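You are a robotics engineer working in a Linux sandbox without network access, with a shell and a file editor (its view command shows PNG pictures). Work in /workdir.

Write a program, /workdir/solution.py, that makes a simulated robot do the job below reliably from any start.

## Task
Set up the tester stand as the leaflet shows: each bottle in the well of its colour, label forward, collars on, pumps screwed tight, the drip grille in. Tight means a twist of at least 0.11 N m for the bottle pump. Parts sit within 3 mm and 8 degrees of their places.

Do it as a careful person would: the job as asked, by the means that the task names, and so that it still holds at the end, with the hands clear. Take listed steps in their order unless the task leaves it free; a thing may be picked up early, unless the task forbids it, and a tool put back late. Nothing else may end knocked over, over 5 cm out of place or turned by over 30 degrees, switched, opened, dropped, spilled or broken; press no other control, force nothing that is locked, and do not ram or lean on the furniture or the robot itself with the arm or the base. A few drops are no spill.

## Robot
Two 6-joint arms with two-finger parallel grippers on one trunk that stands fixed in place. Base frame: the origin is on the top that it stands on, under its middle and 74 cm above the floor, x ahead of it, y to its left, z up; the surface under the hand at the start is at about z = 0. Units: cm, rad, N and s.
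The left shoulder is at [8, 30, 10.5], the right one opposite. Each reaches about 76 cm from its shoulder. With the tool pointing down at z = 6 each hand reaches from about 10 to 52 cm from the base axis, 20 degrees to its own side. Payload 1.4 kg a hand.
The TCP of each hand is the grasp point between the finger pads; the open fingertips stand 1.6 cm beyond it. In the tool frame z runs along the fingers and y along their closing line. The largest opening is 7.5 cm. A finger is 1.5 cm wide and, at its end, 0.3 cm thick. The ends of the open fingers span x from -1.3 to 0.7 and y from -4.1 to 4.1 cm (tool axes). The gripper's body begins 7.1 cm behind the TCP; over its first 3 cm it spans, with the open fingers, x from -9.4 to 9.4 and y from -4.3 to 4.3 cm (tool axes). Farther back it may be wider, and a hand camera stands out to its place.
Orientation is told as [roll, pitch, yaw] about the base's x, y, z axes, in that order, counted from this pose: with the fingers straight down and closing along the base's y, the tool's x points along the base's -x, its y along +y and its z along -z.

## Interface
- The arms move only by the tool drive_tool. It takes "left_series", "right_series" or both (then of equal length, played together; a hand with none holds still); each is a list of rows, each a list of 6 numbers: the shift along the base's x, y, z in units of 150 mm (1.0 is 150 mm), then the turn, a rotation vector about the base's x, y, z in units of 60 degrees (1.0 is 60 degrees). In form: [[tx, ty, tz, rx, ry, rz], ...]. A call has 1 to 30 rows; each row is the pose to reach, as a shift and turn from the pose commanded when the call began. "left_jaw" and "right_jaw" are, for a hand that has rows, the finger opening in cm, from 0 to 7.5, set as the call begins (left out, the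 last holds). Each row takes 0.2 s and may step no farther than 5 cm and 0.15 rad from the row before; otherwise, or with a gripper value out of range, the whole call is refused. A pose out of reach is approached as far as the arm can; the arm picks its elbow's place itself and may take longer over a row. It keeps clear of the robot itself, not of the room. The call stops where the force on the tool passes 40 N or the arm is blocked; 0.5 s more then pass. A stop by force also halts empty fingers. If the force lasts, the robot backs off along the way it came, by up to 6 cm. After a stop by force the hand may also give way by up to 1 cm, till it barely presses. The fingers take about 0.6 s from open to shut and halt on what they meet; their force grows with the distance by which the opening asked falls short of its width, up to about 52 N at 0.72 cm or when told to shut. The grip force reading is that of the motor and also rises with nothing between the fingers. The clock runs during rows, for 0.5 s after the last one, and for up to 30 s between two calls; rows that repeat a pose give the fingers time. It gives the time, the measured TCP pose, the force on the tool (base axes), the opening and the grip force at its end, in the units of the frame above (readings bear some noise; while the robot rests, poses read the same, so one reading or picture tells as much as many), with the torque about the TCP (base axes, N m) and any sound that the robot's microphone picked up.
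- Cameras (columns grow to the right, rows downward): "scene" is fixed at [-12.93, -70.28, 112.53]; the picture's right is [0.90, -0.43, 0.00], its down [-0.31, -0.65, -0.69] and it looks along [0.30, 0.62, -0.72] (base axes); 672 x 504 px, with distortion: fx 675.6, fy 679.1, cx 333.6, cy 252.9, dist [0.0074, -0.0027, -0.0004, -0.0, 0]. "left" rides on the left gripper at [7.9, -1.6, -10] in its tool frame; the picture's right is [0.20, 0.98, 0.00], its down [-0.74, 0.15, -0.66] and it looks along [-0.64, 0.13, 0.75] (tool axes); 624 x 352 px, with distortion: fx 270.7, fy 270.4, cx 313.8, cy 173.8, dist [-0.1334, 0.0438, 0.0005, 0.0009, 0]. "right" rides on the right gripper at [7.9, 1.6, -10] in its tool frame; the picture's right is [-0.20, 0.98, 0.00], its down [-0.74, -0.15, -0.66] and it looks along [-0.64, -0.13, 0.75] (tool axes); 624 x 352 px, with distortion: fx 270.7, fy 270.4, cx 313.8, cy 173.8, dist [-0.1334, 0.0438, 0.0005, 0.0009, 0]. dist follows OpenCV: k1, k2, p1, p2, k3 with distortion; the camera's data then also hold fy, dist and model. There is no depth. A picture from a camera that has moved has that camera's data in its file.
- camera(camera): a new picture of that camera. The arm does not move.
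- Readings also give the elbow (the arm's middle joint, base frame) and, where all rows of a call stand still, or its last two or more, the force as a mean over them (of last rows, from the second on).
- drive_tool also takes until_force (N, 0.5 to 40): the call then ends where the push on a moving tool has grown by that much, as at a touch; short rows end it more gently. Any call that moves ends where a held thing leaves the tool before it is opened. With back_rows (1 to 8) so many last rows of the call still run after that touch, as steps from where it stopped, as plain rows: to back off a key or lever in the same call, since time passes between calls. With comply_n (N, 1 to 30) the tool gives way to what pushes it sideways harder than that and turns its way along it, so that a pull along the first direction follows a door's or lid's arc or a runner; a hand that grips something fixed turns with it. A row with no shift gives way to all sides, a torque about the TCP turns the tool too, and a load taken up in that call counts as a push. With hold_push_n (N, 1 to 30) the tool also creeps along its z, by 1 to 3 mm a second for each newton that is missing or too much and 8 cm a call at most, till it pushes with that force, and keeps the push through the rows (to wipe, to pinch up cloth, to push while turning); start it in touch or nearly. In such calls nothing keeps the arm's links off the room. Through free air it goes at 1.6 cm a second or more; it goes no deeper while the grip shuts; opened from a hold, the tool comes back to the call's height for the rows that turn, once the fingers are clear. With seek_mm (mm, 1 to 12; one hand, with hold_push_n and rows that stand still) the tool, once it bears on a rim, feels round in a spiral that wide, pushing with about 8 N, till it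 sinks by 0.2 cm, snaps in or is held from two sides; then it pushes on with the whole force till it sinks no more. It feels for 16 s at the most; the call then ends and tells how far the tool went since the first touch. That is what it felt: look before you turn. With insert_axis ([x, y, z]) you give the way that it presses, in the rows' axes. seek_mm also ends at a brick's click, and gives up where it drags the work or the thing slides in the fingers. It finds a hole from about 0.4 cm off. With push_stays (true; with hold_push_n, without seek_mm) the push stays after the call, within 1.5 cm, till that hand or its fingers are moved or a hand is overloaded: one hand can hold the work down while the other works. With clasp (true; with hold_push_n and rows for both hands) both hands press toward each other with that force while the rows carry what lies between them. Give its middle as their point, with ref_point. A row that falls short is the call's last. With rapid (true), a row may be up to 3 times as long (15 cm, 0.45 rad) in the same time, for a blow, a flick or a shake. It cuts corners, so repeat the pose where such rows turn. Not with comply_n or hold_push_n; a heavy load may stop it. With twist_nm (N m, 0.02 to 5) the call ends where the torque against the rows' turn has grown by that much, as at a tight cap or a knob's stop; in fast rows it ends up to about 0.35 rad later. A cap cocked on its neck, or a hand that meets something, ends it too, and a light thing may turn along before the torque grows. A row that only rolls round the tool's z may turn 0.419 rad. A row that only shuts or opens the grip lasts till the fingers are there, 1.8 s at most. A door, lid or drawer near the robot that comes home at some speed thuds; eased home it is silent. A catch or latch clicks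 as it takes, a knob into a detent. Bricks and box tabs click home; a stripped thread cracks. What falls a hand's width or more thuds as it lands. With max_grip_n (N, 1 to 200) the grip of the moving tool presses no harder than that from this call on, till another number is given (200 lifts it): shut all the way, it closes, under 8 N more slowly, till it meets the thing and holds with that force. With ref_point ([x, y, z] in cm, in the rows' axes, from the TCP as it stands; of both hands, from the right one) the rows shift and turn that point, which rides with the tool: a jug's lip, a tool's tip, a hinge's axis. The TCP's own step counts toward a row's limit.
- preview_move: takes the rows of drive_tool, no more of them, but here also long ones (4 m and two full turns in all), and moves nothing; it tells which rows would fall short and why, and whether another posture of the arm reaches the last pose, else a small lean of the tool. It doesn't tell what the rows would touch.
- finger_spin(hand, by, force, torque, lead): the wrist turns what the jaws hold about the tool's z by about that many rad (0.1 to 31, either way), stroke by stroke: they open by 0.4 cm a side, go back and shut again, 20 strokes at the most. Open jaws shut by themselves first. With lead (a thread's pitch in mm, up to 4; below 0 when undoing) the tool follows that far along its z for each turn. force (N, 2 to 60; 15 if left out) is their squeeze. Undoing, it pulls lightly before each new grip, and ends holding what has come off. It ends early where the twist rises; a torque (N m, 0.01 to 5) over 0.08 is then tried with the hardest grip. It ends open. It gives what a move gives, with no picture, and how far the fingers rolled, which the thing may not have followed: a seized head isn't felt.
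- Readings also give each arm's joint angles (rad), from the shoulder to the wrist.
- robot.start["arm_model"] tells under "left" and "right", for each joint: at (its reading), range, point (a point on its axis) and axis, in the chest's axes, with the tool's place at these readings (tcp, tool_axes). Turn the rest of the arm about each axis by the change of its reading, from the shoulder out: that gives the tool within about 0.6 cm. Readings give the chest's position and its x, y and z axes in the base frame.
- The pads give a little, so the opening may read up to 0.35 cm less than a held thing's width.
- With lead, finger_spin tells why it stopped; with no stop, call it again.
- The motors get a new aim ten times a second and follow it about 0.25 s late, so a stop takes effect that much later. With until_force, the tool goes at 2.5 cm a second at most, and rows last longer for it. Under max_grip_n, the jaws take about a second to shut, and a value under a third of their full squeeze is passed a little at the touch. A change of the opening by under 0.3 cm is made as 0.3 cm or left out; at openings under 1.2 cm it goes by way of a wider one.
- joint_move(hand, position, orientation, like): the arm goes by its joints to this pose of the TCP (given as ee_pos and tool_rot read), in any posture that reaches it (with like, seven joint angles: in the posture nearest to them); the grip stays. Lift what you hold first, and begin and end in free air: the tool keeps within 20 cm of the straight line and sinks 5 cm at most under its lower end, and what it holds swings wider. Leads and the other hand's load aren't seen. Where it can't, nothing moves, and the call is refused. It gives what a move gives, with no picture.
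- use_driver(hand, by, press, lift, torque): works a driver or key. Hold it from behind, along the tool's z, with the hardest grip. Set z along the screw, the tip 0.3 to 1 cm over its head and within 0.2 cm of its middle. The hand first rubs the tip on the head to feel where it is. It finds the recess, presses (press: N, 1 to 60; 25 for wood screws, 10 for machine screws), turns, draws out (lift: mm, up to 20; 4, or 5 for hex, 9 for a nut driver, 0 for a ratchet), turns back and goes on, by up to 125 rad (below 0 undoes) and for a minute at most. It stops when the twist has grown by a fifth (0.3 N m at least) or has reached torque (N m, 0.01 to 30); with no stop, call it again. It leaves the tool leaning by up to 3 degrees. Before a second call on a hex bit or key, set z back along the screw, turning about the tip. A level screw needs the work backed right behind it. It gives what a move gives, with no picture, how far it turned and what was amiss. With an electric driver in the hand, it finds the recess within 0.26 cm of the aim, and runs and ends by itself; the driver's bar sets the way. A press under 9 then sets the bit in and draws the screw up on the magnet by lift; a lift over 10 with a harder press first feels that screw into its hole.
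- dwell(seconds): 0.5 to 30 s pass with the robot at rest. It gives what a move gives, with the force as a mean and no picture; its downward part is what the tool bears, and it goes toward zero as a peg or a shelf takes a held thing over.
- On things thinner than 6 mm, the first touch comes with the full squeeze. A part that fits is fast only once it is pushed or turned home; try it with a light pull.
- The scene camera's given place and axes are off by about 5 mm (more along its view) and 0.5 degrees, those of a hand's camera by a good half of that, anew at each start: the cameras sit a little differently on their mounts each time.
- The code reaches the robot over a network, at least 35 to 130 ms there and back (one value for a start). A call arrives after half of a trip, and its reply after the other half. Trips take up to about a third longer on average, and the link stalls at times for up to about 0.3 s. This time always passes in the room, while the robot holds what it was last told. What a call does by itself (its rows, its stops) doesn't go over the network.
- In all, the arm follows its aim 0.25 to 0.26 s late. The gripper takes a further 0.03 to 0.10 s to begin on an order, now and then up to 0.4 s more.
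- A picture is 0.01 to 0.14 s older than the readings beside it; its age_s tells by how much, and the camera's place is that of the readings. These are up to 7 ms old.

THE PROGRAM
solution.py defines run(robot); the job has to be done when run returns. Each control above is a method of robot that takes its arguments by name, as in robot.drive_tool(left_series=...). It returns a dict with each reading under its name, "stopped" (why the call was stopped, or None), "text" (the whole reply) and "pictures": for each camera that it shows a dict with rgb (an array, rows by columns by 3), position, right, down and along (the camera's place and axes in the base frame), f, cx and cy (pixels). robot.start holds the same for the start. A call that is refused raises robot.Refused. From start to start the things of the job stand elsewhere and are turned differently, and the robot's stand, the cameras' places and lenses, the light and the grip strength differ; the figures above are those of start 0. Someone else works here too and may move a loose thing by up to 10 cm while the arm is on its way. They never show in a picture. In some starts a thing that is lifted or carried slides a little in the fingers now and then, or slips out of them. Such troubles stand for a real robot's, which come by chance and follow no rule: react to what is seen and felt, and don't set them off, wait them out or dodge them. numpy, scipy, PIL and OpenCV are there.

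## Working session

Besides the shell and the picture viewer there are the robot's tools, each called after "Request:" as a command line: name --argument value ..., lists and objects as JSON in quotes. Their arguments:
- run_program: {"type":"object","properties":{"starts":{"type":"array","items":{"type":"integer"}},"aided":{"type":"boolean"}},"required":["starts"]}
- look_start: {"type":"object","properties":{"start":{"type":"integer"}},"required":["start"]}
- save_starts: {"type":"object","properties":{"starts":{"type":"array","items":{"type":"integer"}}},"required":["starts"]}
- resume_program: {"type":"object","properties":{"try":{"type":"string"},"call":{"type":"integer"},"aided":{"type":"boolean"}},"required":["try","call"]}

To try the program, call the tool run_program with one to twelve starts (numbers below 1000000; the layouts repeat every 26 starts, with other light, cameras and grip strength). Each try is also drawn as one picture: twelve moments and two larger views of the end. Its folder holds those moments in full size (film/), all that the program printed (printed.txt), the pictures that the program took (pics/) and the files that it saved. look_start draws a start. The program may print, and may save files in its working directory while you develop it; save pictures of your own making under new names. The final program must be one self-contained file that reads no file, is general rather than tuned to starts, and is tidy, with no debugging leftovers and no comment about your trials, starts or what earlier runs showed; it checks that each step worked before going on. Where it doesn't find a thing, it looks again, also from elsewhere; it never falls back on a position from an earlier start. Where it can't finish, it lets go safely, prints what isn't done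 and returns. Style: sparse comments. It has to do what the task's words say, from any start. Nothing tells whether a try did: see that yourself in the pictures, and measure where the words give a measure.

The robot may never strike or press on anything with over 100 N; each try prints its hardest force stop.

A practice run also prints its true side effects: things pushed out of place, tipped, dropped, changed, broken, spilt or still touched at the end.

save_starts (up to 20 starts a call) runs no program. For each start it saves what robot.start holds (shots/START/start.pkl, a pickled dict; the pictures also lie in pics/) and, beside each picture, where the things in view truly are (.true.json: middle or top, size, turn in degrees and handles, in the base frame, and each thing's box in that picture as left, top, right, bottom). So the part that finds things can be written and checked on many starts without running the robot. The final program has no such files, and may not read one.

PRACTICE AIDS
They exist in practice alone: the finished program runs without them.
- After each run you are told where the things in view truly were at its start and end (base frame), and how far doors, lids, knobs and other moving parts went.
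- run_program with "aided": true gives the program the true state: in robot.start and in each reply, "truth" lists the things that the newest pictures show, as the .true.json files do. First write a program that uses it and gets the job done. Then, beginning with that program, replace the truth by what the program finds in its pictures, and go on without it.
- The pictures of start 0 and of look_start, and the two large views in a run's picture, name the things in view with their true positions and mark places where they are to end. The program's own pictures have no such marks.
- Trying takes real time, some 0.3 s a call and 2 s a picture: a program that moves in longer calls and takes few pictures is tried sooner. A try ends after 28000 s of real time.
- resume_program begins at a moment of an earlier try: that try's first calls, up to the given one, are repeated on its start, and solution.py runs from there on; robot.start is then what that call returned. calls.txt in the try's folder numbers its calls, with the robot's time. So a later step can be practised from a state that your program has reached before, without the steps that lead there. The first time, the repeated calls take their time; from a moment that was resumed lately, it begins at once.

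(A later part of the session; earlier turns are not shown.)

```bash
cd /workdir/dev; cat p2.py
```

```text
# ---------------------------------------------------------------- the things

Solid = namedtuple("Solid", "frame half radius")


def block(x, y, low, high, radius=0.0, at=np.eye(4)):
    """An upright box with half sizes x and y, its upright edges rounded."""
    return Solid(at @ pose((0, 0, (low + high) / 2)), np.array([x, y, (high - low) / 2]), radius)


def drum(radius, low, high, at=np.eye(4)):
    return block(radius, radius, low, high, radius, at)


def rim(x, y, radius, z, count=24):
    a = (np.arange(count) + 0.5) * 2 * PI / count
    way = np.c_[np.cos(a), np.sin(a)]
    return np.c_[np.sign(way) * (x - radius, y - radius) + radius * way, z + 0 * a]


def octagon(x, y, z, chamfer=0.46):
    return np.r_[grid([-x, x], [chamfer - y, y - chamfer], [z]), grid([chamfer - x, x - chamfer], [-y, y], [z])]


def corners(solid):
    (x, y, z), count = solid.half, 12 if solid.radius else 4
    return carry(solid.frame, np.r_[rim(x, y, solid.radius, -z, count), rim(x, y, solid.radius, z, count)])


# the heights over the seat at which a part meets an opening and at which it is surely in, and the play that it has there
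Gate = namedtuple("Gate", "entry inside play")
Grips = namedtuple("Grips", "tool width opening cost")
PADS = np.array([0.05, 0, 0.72])


def leaning(turns, leans):
    """Tool axes that point down, lean toward the side away from the camera and are turned about the vertical."""
    return rot(np.outer(turns, EZ)) @ TOOL_DOWN @ rot(np.outer(leans, -EY))


def pinching(axes, x, tip):
    """Tool poses with the fingertips' pads over (x, 0) and their lowest corner at the height tip."""
    position = -axes @ (0.05, 0, 1.1) + np.outer(x, EX)
    position[:, 2] = tip - (axes[:, 2] @ np.transpose([(-0.45, 0, 1.55), (0.6, 0, 1.6), (-1.3, 0, 0.3)])).min(1)
    return pose(position, axes)


def with_openings(tool, width, cost):
    width = width + np.zeros(len(tool))
    return Grips(np.r_[tool, tool], np.r_[width, width], np.r_[width + 2.4, width + 1.1], np.r_[cost, cost + 1.5])


class Thing:
    """A part goes to its seat through GATES and is let go at the height RELEASE over it; the open hand stands BACK from it.

    It counts as seated if it then seems no more than ASTRAY beside its seat and PROUD above it.
    """

    SOLIDS, GATES, MARGIN, RELEASE, BACK, SQUEEZE = (), (), 0.0, -0.3, 4.5, 45
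    SPREAD, FINEST, ASTRAY, PROUD = (2.0, 2.0, 0.2, 0.012, 0.012, 0.4), 99, 0.5, 0.45

    def __init__(self, place, colour=None):
        self.pose, self.colour = place, colour
        self.spread, self.merit, self.views = np.diag(np.square(self.SPREAD)), 0.0, []
        self.sure, self.seated, self.label = False, False, 0.0
        self.failures, self.stuck, self.hindered, self.tried = 0, 0, False, []

    def __str__(self):
        return " ".join(filter(None, (self.colour, type(self).__name__.lower())))

    def solids(self, place=None):
        return [s._replace(frame=(self.pose if place is None else place) @ s.frame) for s in self.SOLIDS]

    def variants(self, place):
        """Other poses that look much the same."""
        return []

    def odds(self, place):
        """How natural it is for the thing to rest like that."""
        return 1.0

    def rests(self):
        """The poses in which it may be put down on the origin."""
        return np.eye(4)[None]

    def laid_down(self):
        """Its pose when it is put down on the origin just as it is tilted."""
        return pose(-(self.skin @ self.pose[2, :3]).min() * EZ, self.pose[:3, :3])

    def seat_costs(self, tools):
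        """How unfit each grip is for putting the thing in its seat."""
        return np.zeros(len(tools))

    @property
    def centre(self):
        return point(self.pose, self.SOLIDS[0].frame[:3, 3])

    @property
    def hover(self):
        return self.GATES[0].entry + 1.2

    @property
    def daring(self):
        """How much of the margin round the hand is given up for a thing that no grip was found for."""
        return 0.2 * min(self.stuck, 4)

    @property
    def ready(self):
        """Whether it may go to its seat without being put down and looked at first."""
        return True

    @property
    def tilt(self):
        return angle_between(self.pose[:3, 2], EZ)

    @cached_property
    def skin(self):
        """Points all over the thing, in its own frame."""
        points = []
        for s in self.SOLIDS:
            if s.radius:
                levels = np.linspace(-s.half[2], s.half[2], 2 + int(s.half[2]))
                local = np.concatenate([rim(*s.half[:2], s.radius, z, 8 if s.radius > 0.5 else 2) for z in levels])
            else:
                local = grid(*[np.linspace(-h, h, 2 + int(h / 1.2)) for h in s.half])
            points.append(carry(s.frame, local))
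        return np.concatenate(points)


class Stand(Thing):
    """Its x runs along it to the right and its y to the back."""

    LENGTH, DEPTH, TOP = 16.4, 6.25, 3.2
    WELLS = grid((np.arange(4) - 1.5) * 8.2, [2.76], [0.8])
    TROUGH = np.array([0, -3.5, 2.6])
    TAGS = grid(WELLS[:, 0], [-0.375], [TOP + 0.04])
    SOLIDS = block(LENGTH, DEPTH, 0, TOP), block(LENGTH + 2.2, 1.4, 0, 0.4)
    colours = ("tag",) * 4

    def draw(self, edges):
        def free(points):
            return (points[:, 2] > self.TOP - 0.01) | ((np.abs(points[:, 1]) > 2) & (points[:, 1] > 0.01 - self.DEPTH))

        edges.outline(corners(self.SOLIDS[0]), "purple", 0.7, keep=free)
        for tag, paint in zip(self.TAGS, self.colours):
            edges.outline(tag + grid([-2.3, 2.3], [-0.445, 0.445], [0]), paint)


class Rack(Thing):
    BESIDE_STAND = flat(32.0, -1.45)
    SOLIDS, MARGIN = (block(7.1, 7.1, 0, 7.9), block(9.4, 1.4, 0, 0.4)), 0.2

    def draw(self, edges):
        edges.outline(corners(self.SOLIDS[0]), "shade", 0.9)
        for hole in grid([-4.23, 4.23], [-4.23, 4.23], [0]):
            edges.outline(circle(0.68, 7.9, 12) + hole, "shade", 0.4, weight=1.5)


class Leaflet(Thing):
    FACE = pose((0, -9.65, 0), rot(-28 * DEG * EX))
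    SOLIDS, MARGIN = (block(21, 2.5, 0, 30, at=FACE @ pose((0, 2.5, 0))), block(21, 9.65, 0, 0.3)), 0.7

    def draw(self, edges):
        edges.outline(carry(self.FACE, grid([-21, 21], [0], [0.2, 29.9])), "shine", 1.0)


class Wall(Thing):
    SOLIDS = (block(150, 20, 0, 100, at=pose((0, 20, 0))),)


class Cartons(Thing):
    """The back corner of the table, where stock is kept."""

    BESIDE_STAND = flat(-55, 33.5)
    SOLIDS, MARGIN = (block(16, 7, 0, 9.5),), 1.0


class Bottle(Thing):
    """It stands on its origin, with the label toward -y."""

    SHOULDER, MOUTH, GATES, BACK, LEGIBLE = 9.0, 11.4, (Gate(2.4, 0.2, 0.3),), 6.5, 0.35
    SOLIDS = block(2.3, 1.8, 0, SHOULDER, 0.55), drum(1.1, SHOULDER, MOUTH)
    BODY = np.r_[octagon(2.26, 1.75, 0), octagon(2.26, 1.75, 8.63), octagon(2.0, 1.5, SHOULDER - 0.03)]
    NECK = np.r_[circle(1.04, SHOULDER), circle(1.04, 10.2)]
    THREAD = np.r_[circle(1.08, 10.2), circle(1.08, 11.2), circle(0.93, MOUTH)]
    LABEL = grid([-1.7, 1.7], [-1.75], [2.52, 7.92])

    def draw(self, edges):
        paint, facing = "any " + self.colour, unit(edges.eye - np.outer([5, self.SHOULDER, self.MOUTH], EZ))

        def plain(points):
            return ((points[:, 2] > 2.8) | (not self.seated)) & ((points[:, 2] < 8.9) | (abs(facing[1, 2] - 0.15) > 0.15))

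        edges.outline(self.BODY, paint, 0.35, behind=[self.NECK, self.THREAD], keep=plain)
        edges.outline(self.THREAD, paint, 0.2, behind=[self.BODY, self.NECK])
        edges.outline(self.NECK, paint, 0.2, behind=[self.BODY, self.THREAD])
        if facing[0, 1] < -0.3:
            edges.outline(self.LABEL, paint, 0.5, hole=True, keep=plain)
        if facing[2, 2] > 0.3 and norm(edges.eye) < 60:
            edges.outline(circle(0.8, self.MOUTH), "shade", 0.25)

    def variants(self, place):
        return [place @ flat(0, 0, yaw) for yaw in np.arange(1, 10) * PI / 5]

    def odds(self, place):
        return 1.0 if place[2, 2] > 0.99 else 0.8

    @property
    def ready(self):
        return self.label > self.LEGIBLE

    def rests(self):
        return np.array([np.eye(4), self.laid_down()][:1 + (self.tilt > 1.2)])

    def grips(self):
        widest = 135 if self.tilt > 1.2 else 90
        turn, lean = grid(np.arange(4) * PI / 2, np.arange(-widest, widest + 1, 9) * DEG).T
        narrow = np.abs(np.sin(turn)) < 0.5
        body = with_openings(pose((0, 0, 6.5), leaning(turn, lean)), np.where(narrow, 3.6, 4.6),
                             np.minimum(2 * (lean - 0.35) ** 2, 7) + 0.4 * narrow)
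        turn, lean = grid(np.arange(18) * PI / 9, np.array([66, 80, 86]) * DEG).T
        axes, farthest = leaning(turn, lean), lean > 83 * DEG
        tool = pose(np.outer(10.4 + 0.2 * farthest, EZ) - axes @ PADS, axes) @ pose(np.outer(-0.23 * farthest, EZ))
        neck = with_openings(tool, 2.2, 4 + 3 * farthest)
        return Grips(*map(np.concatenate, zip(body, neck)))


class Collar(Thing):
    SOLIDS, GATES, RELEASE = (drum(1.8, 0, 1),), (Gate(2.4, 1.55, 0.2),), 0.25
    SPREAD = (1.5, 1.5, 0.2, 0.02, 0.02, 0.01)
    OUTSIDE, BORE = np.r_[circle(1.79, 0, 32), circle(1.79, 1, 32)], (circle(1.2, 0, 32), circle(1.2, 1, 32))

    def draw(self, edges):
        edges.outline(self.OUTSIDE, "any yellow", 0.25)
        for ring, other in (self.BORE, self.BORE[::-1]):
            edges.outline(ring, "any yellow", 0.25, inside=[other], hole=True)

    def grips(self):
        turn, lean = grid(np.arange(24) * PI / 12, np.arange(-30, 41, 10) * DEG).T
        return with_openings(pinching(leaning(turn, lean), 0 * turn, 0.1), 3.5, 3.5 * lean ** 2)


class Grille(Thing):
    TOP, SLOTS, GATES = 1.4, np.arange(-13.0, 14), (Gate(0.6, -0.3, 0.22),)
    SPREAD, FINEST, PROUD = (0.3, 0.3, 0.3, 0.012, 0.012, 0.03), 2, 0.33
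    SOLIDS = (block(14, 1.8, 0, TOP),)

    def draw(self, edges):
        if unit(edges.eye - self.TOP * EZ)[2] > 0.12:
            edges.rectangles(grid(self.SLOTS, [0], [self.TOP]), 0.21, 1.5, "shade")

    def odds(self, place):
        return 1.0 if place[2, 2] > 0.9995 else 0.85

    @property
    def ready(self):
        return abs(self.pose[2, 1]) < 0.5

    def rests(self):
        """One that stands on its edge is put down so far tilted that it falls flat."""
        axes = rot(0 * EX if self.ready else math.copysign(0.7, self.pose[2, 1]) * EX)
        return pose(-(self.skin @ axes[2]).min() * EZ, axes)[None]

    def grips(self):
        turn, lean, x = grid([0, PI], np.arange(-32, 33, 8) * DEG, [-4, -2, 0, 2, 4]).T
        cost = 10 * lean ** 2 + 0.2 * (x - 1.5 * np.cos(turn)) ** 2
        if self.ready:
            return with_openings(pinching(leaning(turn, lean), x, 0.65), 3.6, cost)
        up = np.sign(self.pose[2, 1])
        edge = pose((0, -1.8 * up, self.TOP / 2), rot(-up * PI / 2 * EX))
        return with_openings(edge @ pinching(leaning(turn, lean), x, 2.0), self.TOP, cost)


class Pump(Thing):
    """Its origin is under the cap, with the head toward +z and the spout toward +x."""

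    TIP, REST, GATES = -7.1, 10.5, (Gate(8.0, 4.8, 0.6), Gate(0.9, -0.2, 0.22))
    THREAD, wound, tight, begun_anew = 730 * DEG, 0.0, False, False
    SPREAD, ASTRAY, PROUD = (1.2, 1.2, 0.6, 0.14, 0.14, 0.14), 1.1, 1.4
    SOLIDS = (drum(1.52, 0, 1.85), drum(1.35, 1.85, 4.25), block(0.95, 0.36, 3.35, 4.1, at=pose((2, 0, 0))),
              drum(0.42, -1.6, 0), drum(0.22, TIP, -1.6))
    CAP = np.r_[circle(1.54, 0), circle(1.54, 1.85)]
    HEAD = np.r_[circle(1.35, 2.45), circle(1.35, 3.9), circle(1.05, 4.25)]
    SPOUT = grid([1.2, 2.95], [-0.36, 0.36], [3.35, 4.1])
    HOUSING = np.r_[circle(0.42, 0, 12), circle(0.42, -1.2, 12), circle(0.22, -1.8, 12)]
    TUBE = np.r_[circle(0.22, -2, 12), circle(0.22, TIP + 0.4, 12), circle(0.15, TIP, 12)]

    def draw(self, edges):
        edges.outline(self.CAP, "ink", 0.25, behind=[self.HEAD, self.HOUSING, self.SPOUT])
        edges.outline(self.HEAD, "ink", 0.25, behind=[self.CAP, self.SPOUT])
        edges.outline(self.SPOUT, "ink", 0.2, behind=[self.HEAD, self.CAP])
        if not self.seated:
            paint = "pale" if abs(self.pose[2, 2]) < 0.62 else "grey"
            edges.outline(self.TUBE, paint, 0.3, behind=[self.CAP, self.HEAD, self.HOUSING])
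            edges.outline(self.HOUSING, paint, 0.2, behind=[self.CAP, self.HEAD, self.TUBE])
            if unit(edges.eye)[2] < -0.25 and norm(edges.eye) < 25:
                edges.outline(circle(1.2, 0), "shade", 0.25, behind=[self.HOUSING])

    def variants(self, place):
        return [place @ flat(0, 0, roll) for roll in np.arange(1, 7) * 2 * PI / 7]

    def odds(self, place):
        level = math.exp(-0.5 * ((place[2, 3] - 1.65) / 0.5) ** 2 - 0.5 * ((place[2, 2] + 0.06) / 0.12) ** 2)
        return 0.6 if place[2, 2] < -0.9 else 0.82 + 0.18 * level

    @property
    def lying(self):
        return abs(self.pose[2, 2]) < 0.88

    def rests(self):
        rolls = [math.atan2(self.pose[2, 1], self.pose[2, 0])] if self.lying else [-PI / 2, PI / 2]
        axes = rot(-93 * DEG * EY) @ rot(np.outer(-np.clip(rolls, -1.75, 1.75), EZ))
        return pose(1.55 * EZ + axes @ (0, 0, 1.4) * (1, 1, 0), axes)

    def grips(self):
        """By the cap; unless it is upright, a pump can also be taken by its tube, to be put down where there is more room."""
        lying = self.lying
        level = math.atan2(self.pose[2, 1], self.pose[2, 0]) * (lying or self.tilt < 0.5)

        def across(rolls, leans, heights):
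            side, roll, lean, z = grid([0, PI], np.array(rolls) * DEG, np.array(leans) * DEG, heights).T
            axes = leaning(level + side + roll, lean)
            keep = (axes[:, :2, 2] @ self.pose[2, :2] < 0) | (not lying)
            return pose(np.outer(z, EZ) - axes @ PADS, axes)[keep], roll[keep], lean[keep]

        tool, roll, lean = across(np.arange(-2, 3) * 10 if lying else np.arange(-4, 5) * 20,
                                  [-102, -90, -78, -64, 46, 55, 64, 73, 82, 91, 102], [0.95])
        end_on = (lean < 0) * np.maximum(1.5, 12 * (lean + 1.65))
        grips = with_openings(tool, 3.04, 14 * roll ** 2 * lying + end_on + 0.5 * (np.abs(lean) - 1.2) ** 2)
        gaps = self.spout_gaps(grips.tool, grips.width)
        grips = grips._replace(cost=grips.cost + 5 * np.maximum(0.6 - gaps, 0))
        grips = Grips(*(column[gaps > 0.33] for column in grips))
        if self.tilt < 0.5 or (lying and not self.failures):
            return grips
        leans = [-125, -105, -85, 60, 80, 100, 120] if lying else [-135, -120, 105, 120, 135]
        tool, roll, lean = across(np.arange(-3, 4) * 13 if lying else np.arange(-4, 5) * 20, leans, [-3.7, -5.6])
        thin = np.full(len(tool), 0.44)
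        tube = tool @ pose(-0.2 * EZ), thin, thin + 1.8, 5 + 4 * roll ** 2 - 0.3 * tool[:, 2, 3]
        return Grips(*map(np.concatenate, zip(grips, tube)))

    def seat_costs(self, tools):
        """Held by its tube it can't be put in, and seen end on only badly."""
        return np.where(point(tools, PADS)[:, 2] < -0.5, np.inf, 8.0 * (np.abs(tools[:, 2, 2]) > 0.47))

    def spout_gaps(self, tools, width):
        """How far the spout is from the fingers' way when they close to that width; tools are in the pump's frame."""
        x, y, z = carry(inv(tools), grid(np.linspace(1.3, 2.95, 8), [-0.36, 0.36], [3.35, 4.1])).T
        return np.max([width / 2 + 0.25 - np.abs(y), x - 0.8, z - 1.6, 0.78 * (0.81 * z - 1.56 - x)], 0).min(0)


# ---------------------------------------------------------------- the robot's shape

FINGER = np.array([(0.46, 0, 1.6), (0.745, 0.19, 1.35), (0.79, 0.656, -1.41), (0.86, 1.92, -4.6),
                   (-0.47, -0.04, 1.25), (-1.56, -0.05, 0.0), (-3.99, 0.06, -3.0)])
# along a finger: z, its far and near edges in x, its thickness, and the number of balls across it
FINGER_CUTS = ((1.45, -0.5, 0.65, 0.3, 3), (0.8, -1.0, 0.75, 0.36, 3), (0.0, -1.6, 0.8, 0.48, 4),
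               (-0.9, -2.3, 0.8, 0.62, 4), (-1.9, -3.1, 0.8, 0.9, 4), (-3.1, -4.1, 0.85, 1.35, 4),
               (-4.5, -5.2, 0.9, 1.9, 4), (-6.0, -7.5, 0.9, 2.4, 4))
LINK_BALLS = {1: [(0, 0, z, 4.2) for z in (8, 14, 20)],
              2: [(3, 0, 3, 6.5)] + [(x, 0, 6, 3.6) for x in (10, 15, 20, 24)],
              3: [(0, 0, 0, 4.5), (7.4, 0, 7, 4), (7.4, 0, 3, 3.6)],
              5: [(0, 0, 0, 3.4), (4, 0, 0, 3.4)]}


def draw_fingers(edges, width):
    for side in (-1, 1):
        ends = (FINGER + (0, width / 2, 0)) * (1, side, 1)
        for i, j in ((0, 1), (1, 2), (2, 3), (4, 5), (5, 6)):
            z = (ends[i, 2] + ends[j, 2]) / 2
            inner = (-0.3, side * (width / 2 + 0.15), z - 0.5) if i < 4 else (0.7, side * (width / 2 + 0.2), z)
            edges.line(ends[i], ends[j], np.array(inner), "dark", 0.15 if i in (0, 1, 4) else 0.3)


def finger_clouds(width):
    tip = [(0.5, 0, 1.65), (0.8, 0.25, 1.45), (-0.4, 0, 1.5), (-0.4, 0.25, 1.45),
           (0.8, 0, -1.4), (0.8, 0.7, -1.4), (-2.7, 0, -1.4), (-2.7, 0.7, -1.4)]
    root = tip[4:] + [(0.9, 0, -7), (0.9, 2.5, -5.6), (0.9, 2.5, -7), (-7.2, 0, -7), (-7.2, 2.5, -7)]
    return [(np.array(piece) + (0, width / 2, 0)) * (1, side, 1) for piece in (tip, root) for side in (-1, 1)]


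def finger_balls(width):
    """Balls (x, y, z, radius) that fill the fingers, in the tool's frame."""
    return np.array([(x, side * (width + thick) / 2, z, thick / 2) for side in (-1, 1)
                     for z, far, near, thick, count in FINGER_CUTS
                     for x in np.linspace(far + thick / 2, near - thick / 2, count)])


def gripper_balls(hand, width):
    balls = [(x, y, -8.4, 1.7) for x in (-7.9, -5.4, -3, -0.6) for y in (-2.9, 0, 2.9)]
    aside = -1.7 if hand == "left" else 1.7
    balls += [(x, aside * x / 8.6, -11.8, 1.2) for x in (1, 3.5, 6)] + [(8.6, aside, -10.9, 2.0)]
    edges = [(-8.8, y, -7.7, 0.7) for y in np.linspace(-3.6, 3.6, 5)]
    edges += [(-7.5, side * (width / 2 + y), -6.1, 0.6) for side in (-1, 1) for y in (0.6, 1.8)]
    return np.r_[edges, finger_balls(width), balls]


def moved_balls(frames, balls):
    balls = np.asarray(balls, float)
    centres = carry(frames, balls[:, :3])
    return np.concatenate([centres, np.broadcast_to(balls[:, 3:], centres.shape[:-1] + (1,))], -1)


def arm_balls(hand, q, at_tool):
    frames = links(hand, q)
    return np.concatenate([moved_balls(frames[k], balls) for k, balls in (*LINK_BALLS.items(), (6, at_tool))], -2)
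```

```bash
cd /workdir/dev; cat p8.py p9.py
```

```text
# ---------------------------------------------------------------- planning moves

# grip is the tool's pose in the thing's frame, target the thing's pose in the stand's frame
Move = namedtuple("Move", "cost thing arm grip opening width target final")
LIFT, HOP = 3.5 * EZ, 3.0
# things are put down only well within the table's edges: this part of it, in the stand's frame
WORKPLACE = np.array([(-48, -31), (46, 24)])


def stations(thing, tools, rise):
    """The tool at the thing, backed off it, and lifting it."""
    return np.array([tools, tools @ pose((0, 0, -thing.BACK)), shifted(tools, rise)])


def reach(arm, thing, tools, rise):
    """The postures at the stations, and what it costs to be so near the joints' ends."""
    q, margin = arm.solve(stations(thing, tools, rise))
    margin = np.where(np.abs(q - q[0]).max((0, -1)) < 1.0, margin.min(0), -1)
    return q, np.where(margin > 0.05, 0.12 / np.maximum(margin, 0.01) + 0.3 * np.maximum(np.abs(q[0, ..., 4]) - 0.9, 0), np.inf)


def tightness(room, q, opening, leeway):
    """What it costs to have so little room at the stations, and something between the camera and the fingers."""
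    balls, gap = gripper_balls(room.hand, opening), np.full(q.shape[1], FAR)
    for postures in (q[0], q[1], (q[0] + q[1]) / 2, q[2], (q[0] + q[2]) / 2):
        free = gap > 0.1
        gap[free] = np.minimum(gap[free], room.clearance(postures[free], balls, 0.75) + leeway[free])
    sight = np.linspace(balls[-1] * (1, 1, 1, 0.5), (0, 0, 4.5, 0), 8)[1:-2]
    blind = room.gaps(moved_balls(forward(room.hand, q[1]), sight)) < 0
    return np.where(gap > 0.1, 0.8 / np.clip(gap, 0.1, 1.5) - 0.53 + 3 * blind, np.inf)


def chain_costs(costs, stops, taking, lying, holding):
    """The least costs, from given ones on, of having a thing lie at each place and of having it in each hold."""
    for _ in range(3):
        holding = np.minimum(holding, (lying[:, None] + costs).min(0) + taking)
        lying = np.minimum(lying, (holding + costs).min(1) + stops)
    return lying, holding


class Planner(Lookout):
    """Chooses arms and grips, and spots on the table where a thing is put down to be taken anew."""

    def holder(self, thing):
        return next((arm for arm in self.arms.values() if arm.load is thing), None)

    def spots(self, thing, count):
        """Free places on the bare table, and what each costs for being near other things."""
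        cells = self.cells[self.random.integers(len(self.cells), size=6 * count)]
        cells = cells + self.random.uniform(-1.7, 1.7, cells.shape)
        holder = self.holder(thing)
        rests = self.random.choice(thing.laid_down()[None] if holder and holder.setbacks > 5 else thing.rests(), len(cells))
        places = hinge(2, self.random.uniform(-PI, PI, len(cells)), cells * (1, 1, 0)) @ rests
        points = carry(places, thing.skin[::1 + len(thing.skin) // 16])
        local = carry(inv(self.stand.pose), points)[..., :2]
        out = np.array([norm(points[..., :2] - base[:2]) for base in (*BASES.values(), MAST[0])])
        reaches = out[:2].mean(2).min(0)
        keep = np.flatnonzero(self.is_bare(points).all(1) & (out.min((0, 2)) > 11) & (reaches < 54)
                              & ((local > WORKPLACE[0]) & (local < WORKPLACE[1])).all((1, 2)))[:3 * count]
        gaps = self.gaps(thing, places[keep], self.standing(thing))
        costs = 0.8 * (FAR - gaps) + 0.15 * np.maximum(reaches[keep] - 42, 0)
        for other in self.loose(thing):
            costs += 4 * other.hindered * (norm(places[keep, :3, 3] - other.centre) < 19)
        if holder and holder.setbacks > 2:
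            costs += 0.2 * norm(places[keep, :2, 3] - holder.tool[:2, 3])
        return places[keep][gaps > 1.2][:count], costs[gaps > 1.2][:count]

    def first_move(self, thing, seats, spots, spot_costs, aside):
        """The first move of the cheapest chain to a seat; room for the hand is checked only where a good chain needs it."""
        holder, arms, grips = self.holder(thing), list(self.arms.values()), thing.grips()
        if holder:
            grips = Grips(*map(np.concatenate, zip(with_openings(inv(holder.grip)[None], holder.width, np.zeros(1)), grips)))
        places, count = np.r_[[thing.pose], seats, spots], len(grips.cost)
        sizes = 1, len(seats), len(spots)
        rises = np.repeat([self.way_out(thing), thing.hover * EZ, LIFT], sizes, 0)[:, None]
        tools = shifted(places, np.outer(np.repeat([0, 0.3, 0], sizes), EZ))[:, None] @ grips.tool
        q, costs = zip(*(reach(arm, thing, tools, rises) for arm in arms))
        q, costs = np.concatenate(q, 2), np.concatenate(costs, 1)
        costs[1:1 + len(seats)] += np.tile(thing.seat_costs(grips.tool), 2)
        repeats = np.zeros((2, count))
        for arm, tool in thing.tried:
            repeats[arms.index(arm)] += np.exp(-norm(displacement(tool, tools[0]) / np.repeat([3, 0.4], 3)) ** 2)
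        costs[0] += np.where(repeats < 2.3, 4 * repeats, np.inf).ravel()
        rooms = [self.room(arm, thing, alone=True) for arm in arms]
        taking = np.tile(HOP + grips.cost, 2)
        stops = np.r_[np.inf, np.full(len(seats), np.inf), spot_costs]
        start, held = np.repeat([np.inf if holder else 0, np.inf, np.inf], sizes), np.full(2 * count, np.inf)
        if holder:
            held[arms.index(holder) * count + np.arange(2)] = grips.cost[:2]
        ends = np.repeat([np.inf, 0, 20 if aside else np.inf], sizes)
        known = np.isinf(costs)
        for _ in range(60):
            before, into = chain_costs(costs, stops, taking, start, held)
            after, onward = chain_costs(costs, stops, taking, ends, np.full(2 * count, np.inf))
            after[1:1 + len(seats)] = np.inf if aside else 0
            first = held if holder else costs[0] + taking
            totals = first + costs + after[:, None]
            i, j = np.unravel_index(totals.argmin(), totals.shape)
            if np.isinf(totals[i, j]):
                return None
            through = costs + np.minimum(before[:, None] + onward, into + after[:, None])
            through[0, j] = through[i, j] = 0
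            through[known] = np.inf
            if through.min() > totals[i, j] + 1e-6 or (known[[0, i], j].all() and i <= len(seats)):
                break
            rows, holds = np.unravel_index(np.argsort(through, axis=None)[:min(150, np.isfinite(through).sum())], costs.shape)
            known[rows, holds] = True
            for side, opening in set(zip(holds // count, grips.opening[holds % count])):
                own = (holds // count == side) & (grips.opening[holds % count] == opening)
                for level, daring, part in ((self.level(thing), thing.daring, own & (rows == 0)), (0.0, 0.0, own & (rows > 0))):
                    rooms[side].ground = level
                    costs[rows[part], holds[part]] += tightness(rooms[side], q[:, rows[part], holds[part]], opening,
                                                                daring + 0.35 * np.isfinite(held[holds[part]]))
        else:
            return None
        return Move(totals[i, j], thing, arms[j // count], *(column[j % count] for column in (grips.tool, grips.opening, grips.width)),
                    inv(self.stand.pose) @ places[i], i <= len(seats))

    def level(self, thing):
        """The table's height as the pictures of a thing on it give it."""
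        return min(carry(thing.pose, thing.skin)[:, 2].min(), 0.0)

    def way_out(self, thing):
        """The shift that brings the thing free: upward, or sideways from under the rack."""
        if isinstance(thing, Pump) and thing.tilt < 0.5 and thing.pose[2, 3] > 6:
            return thing.hover * EZ
        inward = min(((base - thing.centre) * (1, 1, 0) for base in BASES.values()), key=norm)
        lift = LIFT + unit(inward) * np.clip(0.2 * (norm(inward) - 60), 0, 1.2)
        if self.gaps(thing, shifted(thing.pose, lift)[None], self.fixtures)[0] > -0.7:
            return lift
        shifts = np.concatenate([circle(radius, 0.5, 24) for radius in range(2, 12)])
        places = shifted(thing.pose, shifts)
        gaps = np.minimum(self.gaps(thing, places, self.fixtures), 0.7) + np.minimum(self.gaps(thing, places, self.standing(thing)), 0)
        return shifts[np.argmax(gaps - 0.1 * norm(shifts))]

    def brushed(self, move, margin):
        """The loose things that the arm comes so near to at the ends of a move."""
        thing, hand = move.thing, move.arm.hand
        tools = np.r_[stations(thing, thing.pose @ move.grip, self.way_out(thing)), [self.stand.pose @ move.target @ move.grip]]
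        balls = arm_balls(hand, move.arm.solve(tools[:3 + move.final])[0], gripper_balls(hand, move.opening))
        return [other for other in self.loose(thing) if Room(hand, [other], []).gaps(balls).min() < margin]

    def plan(self, thing, seats, aside=False):
        """A move that brings the thing to one of the seats or nearer to it; aside, only to a spot where it can wait."""
        others = self.loose(thing)
        if not aside:
            seats = seats[self.gaps(thing, seats, others) > 0.25]
        if not len(seats):
            return None
        move = None if aside else self.first_move(thing, seats, seats[:0], [], aside)
        for _ in range(2):
            if move is None or (move.final and move.cost > (6 if self.holder(thing) else 6 + HOP)):
                move = self.first_move(thing, seats, *self.spots(thing, 110000 // len(thing.grips().cost)), aside) or move
        if move and not self.holder(thing):
            covered = self.gaps(thing, shifted(thing.pose, np.outer([1.0, 2.0, 3.0], EZ)), others).min() < -0.1
            move = move._replace(cost=move.cost + 6 * covered + 2 * thing.failures)
        return move


# ---------------------------------------------------------------- taking things and putting them in place

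# where an opening is tried for, in units of its play: along the camera's view, and across it
BESIDE = ((0, 0), (0, 0), (-1, 0), (1, 0), (-2, 0), (2, 0), (0, 1), (0, -1))


def levelled(place, axes):
    """The place, turned about the vertical so that it matches those axes best."""
    match = axes[:2, :2] @ place[:2, :2].T
    return turned(place, math.atan2(match[1, 0] - match[0, 1], np.trace(match)) * EZ, place[:3, 3])


class Hands(Planner):
    def back_off(self, arm, distance):
        """Draws the hand back along its fingers, or as nearly so as the arm can."""
        inward = unit((BASES[arm.hand] - arm.tool[:3, 3]) * (1, 1, 0))
        ways = unit(-arm.tool[:3, 2] + np.array([0 * EZ, 0.5 * EZ, 0.4 * inward, -0.4 * inward, 2 * EZ]))
        tools = shifted(arm.tool, distance * np.r_[ways, 0.6 * ways])
        margins = arm.solve(inv(arm.error) @ tools)[1]
        arm.line(tools[np.minimum(margins, 0.01).argmax()], exact=False)

    def edge_away(self, arm):
        """Takes an arm that is hemmed in a little way toward more room."""
        room, count = self.room(arm), 200
        shifts = self.random.normal(0, 1.1, (count, 3)) + self.random.uniform(0, 3, (count, 2)) @ [EZ, -arm.tool[:3, 2]]
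        q, margin = arm.solve(inv(arm.error) @ shifted(arm.tool @ pose(axes=rot(self.random.normal(0, 0.07, (count, 3)))), shifts))
        gaps = np.array([room.clearance(arm.q + share * (q - arm.q), arm.balls(), 0.5) for share in np.linspace(0, 1, 6)])
        worth = gaps[-1] + 5 * (gaps.min(0) - gaps[0]) + 3 * np.minimum(margin, 0.2) - 99 * ((margin < 0) | (travel(arm.q, q) > 6))
        if worth.max() > gaps[0, 0]:
            arm.glide([q[worth.argmax()]], 0.3)

    def watch(self, arm, picture):
        """Makes sure that the load still lies in the hand as it did; one that has slid badly is to be put down and taken anew."""
        grip = arm.grip
        self.see_load(arm, picture)
        slid = step_between(grip, arm.grip)
        if norm(slid[:3]) > 0.8 or norm(slid[3:5]) > 0.15 or abs(slid[5]) > 0.3:
            arm.setbacks += 2 * (norm(slid[3:5]) > 0.2 if isinstance(arm.load, Pump) else norm(slid[:3]) > 1.5)
            raise Trouble(f"the {arm.load} has slid in the fingers")

    def has_risen(self, bottle, picture, rise):
        """Whether a seated bottle and its collar are rather seen that much above their seats."""
        parts = [part for part in self.seated((Bottle, Collar)) if norm((part.pose - bottle.pose)[:2, 3]) < 2]
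        still, risen = (sum(Fit(part.draw, shifted(part.pose, up * EZ), [picture], (0.25, 0.25, 0.15, 0.03, 0.03, 0.02), (6, 4, 2),
                                covers=self.covers(*parts)).support for part in parts) for up in (0, rise))
        return risen > 1.2 * still + 5

    def withdraw(self, arm, shift):
        """Tells whether the load came away by that shift; a pump that has caught in its thread is lowered again."""
        for bottle in self.seated(Bottle):
            if isinstance(arm.load, Pump) and norm((arm.tool @ arm.grip)[:3, 3] - point(bottle.pose, Pump.REST * EZ)) < 1.2:
                arm.line(shifted(arm.tool, 1.3 * EZ), 4)
                if self.has_risen(bottle, self.look(arm.hand), 1.3):
                    arm.line(shifted(arm.tool, -1.5 * EZ), 3, free=False)
                    return False
                shift = np.maximum(shift[2] - 1.3, 0) * EZ
        arm.line(shifted(arm.tool, shift), 6)
        return True

    def approach(self, move):
        """Brings the open fingers round the thing, looking at it twice on the way."""
        arm, thing = move.arm, move.thing
        self.go(arm, arm.solve(stations(thing, thing.pose @ move.grip, LIFT)[1])[0], move.opening)
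        for back in (1.8, 0):
            planned = thing.pose
            if thing not in self.notice(self.look(arm.hand)) and not (thing.sure and (thing.failures > 1 or not back)):
                raise Trouble(f"the {thing} is not seen where it was")
            room, tool = self.room(arm, thing), thing.pose @ move.grip
            room.ground = self.level(thing) - 0.2
            q = arm.solve(inv(arm.error) @ tool[None])[0]
            if thing.pose[:3, 0] @ planned[:3, 0] < 0.9 and not isinstance(thing, Collar):
                raise Trouble(f"the {thing} lies otherwise than it seemed")
            if arm.solve(tool)[1] < 0.01 or room.clearance(q, gripper_balls(arm.hand, move.opening), 1)[0] < -0.05 - thing.daring:
                raise Trouble(f"the {thing} can't be taken as planned")
            arm.line(tool @ pose((0, 0, -back)), 6)
        arm.settle(tool, 0.25, weights=(1, 1, 1.5))
        if norm(point(arm.tool, PADS) - point(tool, PADS)) > 0.7:
            thing.tried += 2 * [(arm, tool)]
            self.back_off(arm, thing.BACK)
            raise Trouble(f"the {arm.hand} hand doesn't get to the {thing}")

    def release(self, arm, opening):
        back = arm.load.BACK
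        arm.let_go(opening)
        self.back_off(arm, back)

    def pick(self, move):
        arm, thing = move.arm, move.thing
        thing.tried.append((arm, thing.pose @ move.grip))
        self.approach(move)
        grip = inv(arm.tool) @ thing.pose
        arm.jaws(0, thing.SQUEEZE)
        arm.load, arm.grip, arm.span, arm.sharp, arm.setbacks = thing, squeezed(thing, grip), arm.width, 0.8, 0
        arm.seized = arm.grip
        if not max(move.width - 0.45, 0.12) < arm.span < move.width + 0.45:
            self.release(arm, move.opening)
            self.doubt(thing)
            raise Trouble(f"the fingers closed to {arm.span:.1f} cm on the {thing}")
        if self.withdraw(arm, self.way_out(thing)):
            self.watch(arm, self.look(arm.hand))
        else:
            thing.seated = True
            self.release(arm, move.opening)

    def height(self, arm, seat):
        return (arm.tool @ arm.grip - seat)[2, 3]

    def hover(self, arm, target, bottle, height, within):
        """Holds the load that high over its target, as the hand's camera sees both; gives the target in the base frame."""
        thing = arm.load
        on_neck = isinstance(thing, Pump) and height < 4
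        lowest = circle(1.2, 0, 4) if bottle and height < 4 else thing.skin[thing.skin[:, 2] < thing.skin[:, 2].min() + 0.01]
        for k in range(4):
            picture = self.look(arm.hand, bottle)
            if not on_neck:
                self.watch(arm, picture)
            seat = levelled(self.stand.pose @ target, arm.tool @ arm.grip) if bottle else self.stand.pose @ target
            tool, marks = shifted(seat, height * EZ) @ inv(arm.grip), carry(arm.grip, np.r_[lowest, [4 * EZ]])
            if arm.miss(tool, marks) < within * (1 + 0.25 * k):
                break
            arm.settle(tool, 0.7 * within, marks)
        return seat

    def sink(self, arm, seat, height):
        """Lowers the load step by step, with a light push where it sticks; tells whether it got there."""
        start = self.height(arm, seat)
        for level in np.linspace(start, height, 2 + int(max(start - height, 0) / 1.5))[1:]:
            for push in (0, 0.6):
                arm.line(shifted(seat, (level - push) * EZ) @ inv(arm.grip), 3, free=False)
                behind = self.height(arm, seat) - max(level, 0)
                if not 0.35 < behind < 0.95:
                    break
            if behind > 0.42:
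                return False
        return True

    def pass_gate(self, arm, target, bottle, gate):
        """Takes the load through one opening; where it is held up, lifts it and tries beside."""
        along = unit(-arm.tool[:3, 0] * (1, 1, 0) + arm.tool[:3, 2] * (1, 1, 0)) @ self.stand.pose[:3, :3]
        seat = levelled(self.stand.pose @ target, arm.tool @ arm.grip) if bottle else self.stand.pose @ target
        for ahead, across in BESIDE:
            arm.line(shifted(seat, (gate.entry + 0.5) * EZ) @ inv(arm.grip), 4)
            offset = gate.play * (ahead * along + across * np.cross(EZ, along))
            seat = self.hover(arm, shifted(target, offset), bottle, gate.entry + 0.4, 0.5 * gate.play)
            if self.sink(arm, seat, gate.inside) or not self.withdraw(arm, (gate.entry + 0.5 - self.height(arm, seat)) * EZ):
                return seat
        arm.setbacks += 2
        raise Trouble(f"the {arm.load} doesn't go in")

    def insert(self, arm, target, bottle):
        """Takes the load to its seat, or else straight out again."""
        thing, seat = arm.load, self.stand.pose @ target
        try:
            for gate in thing.GATES:
                seat = self.pass_gate(arm, target, bottle, gate)
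            if gate.inside > thing.RELEASE + 0.2:
                self.sink(arm, seat, thing.RELEASE)
        except Trouble:
            if self.withdraw(arm, max(thing.hover - self.height(arm, seat), 0) * EZ):
                raise
        return levelled(self.stand.pose @ target, arm.tool @ arm.grip) if bottle else self.stand.pose @ target

    def put(self, move, bottle):
        """Brings the load to the move's target, a seat or a spot on the table, and lets it go there."""
        arm, thing = move.arm, move.thing
        above = shifted(self.stand.pose @ move.target, thing.hover * EZ if move.final else LIFT)
        tilt = max(thing.tilt, angle_between(above[:3, 2], EZ), 0.2) + 0.3
        self.go(arm, arm.solve(above @ inv(arm.grip))[0], upright=(arm.grip[:3, 2], tilt) if isinstance(thing, Bottle) else None)
        picture = self.look(arm.hand, bottle)
        self.watch(arm, picture)
        if move.final:
            place = self.insert(arm, move.target, bottle)
        else:
            self.notice(picture)
            place = self.stand.pose @ move.target
            if self.gaps(thing, place[None], self.standing())[0] < 0.5:
                raise Trouble(f"the spot for the {thing} is taken")
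            self.sink(arm, place, -0.7)
            arm.line(shifted(arm.tool, 0.1 * EZ), 3, free=False)
        thing.pose, thing.spread, thing.tried = place, np.diag(np.square(thing.SPREAD)) / 8, []
        self.release(arm, move.opening)
        return self.look(arm.hand, bottle)
```

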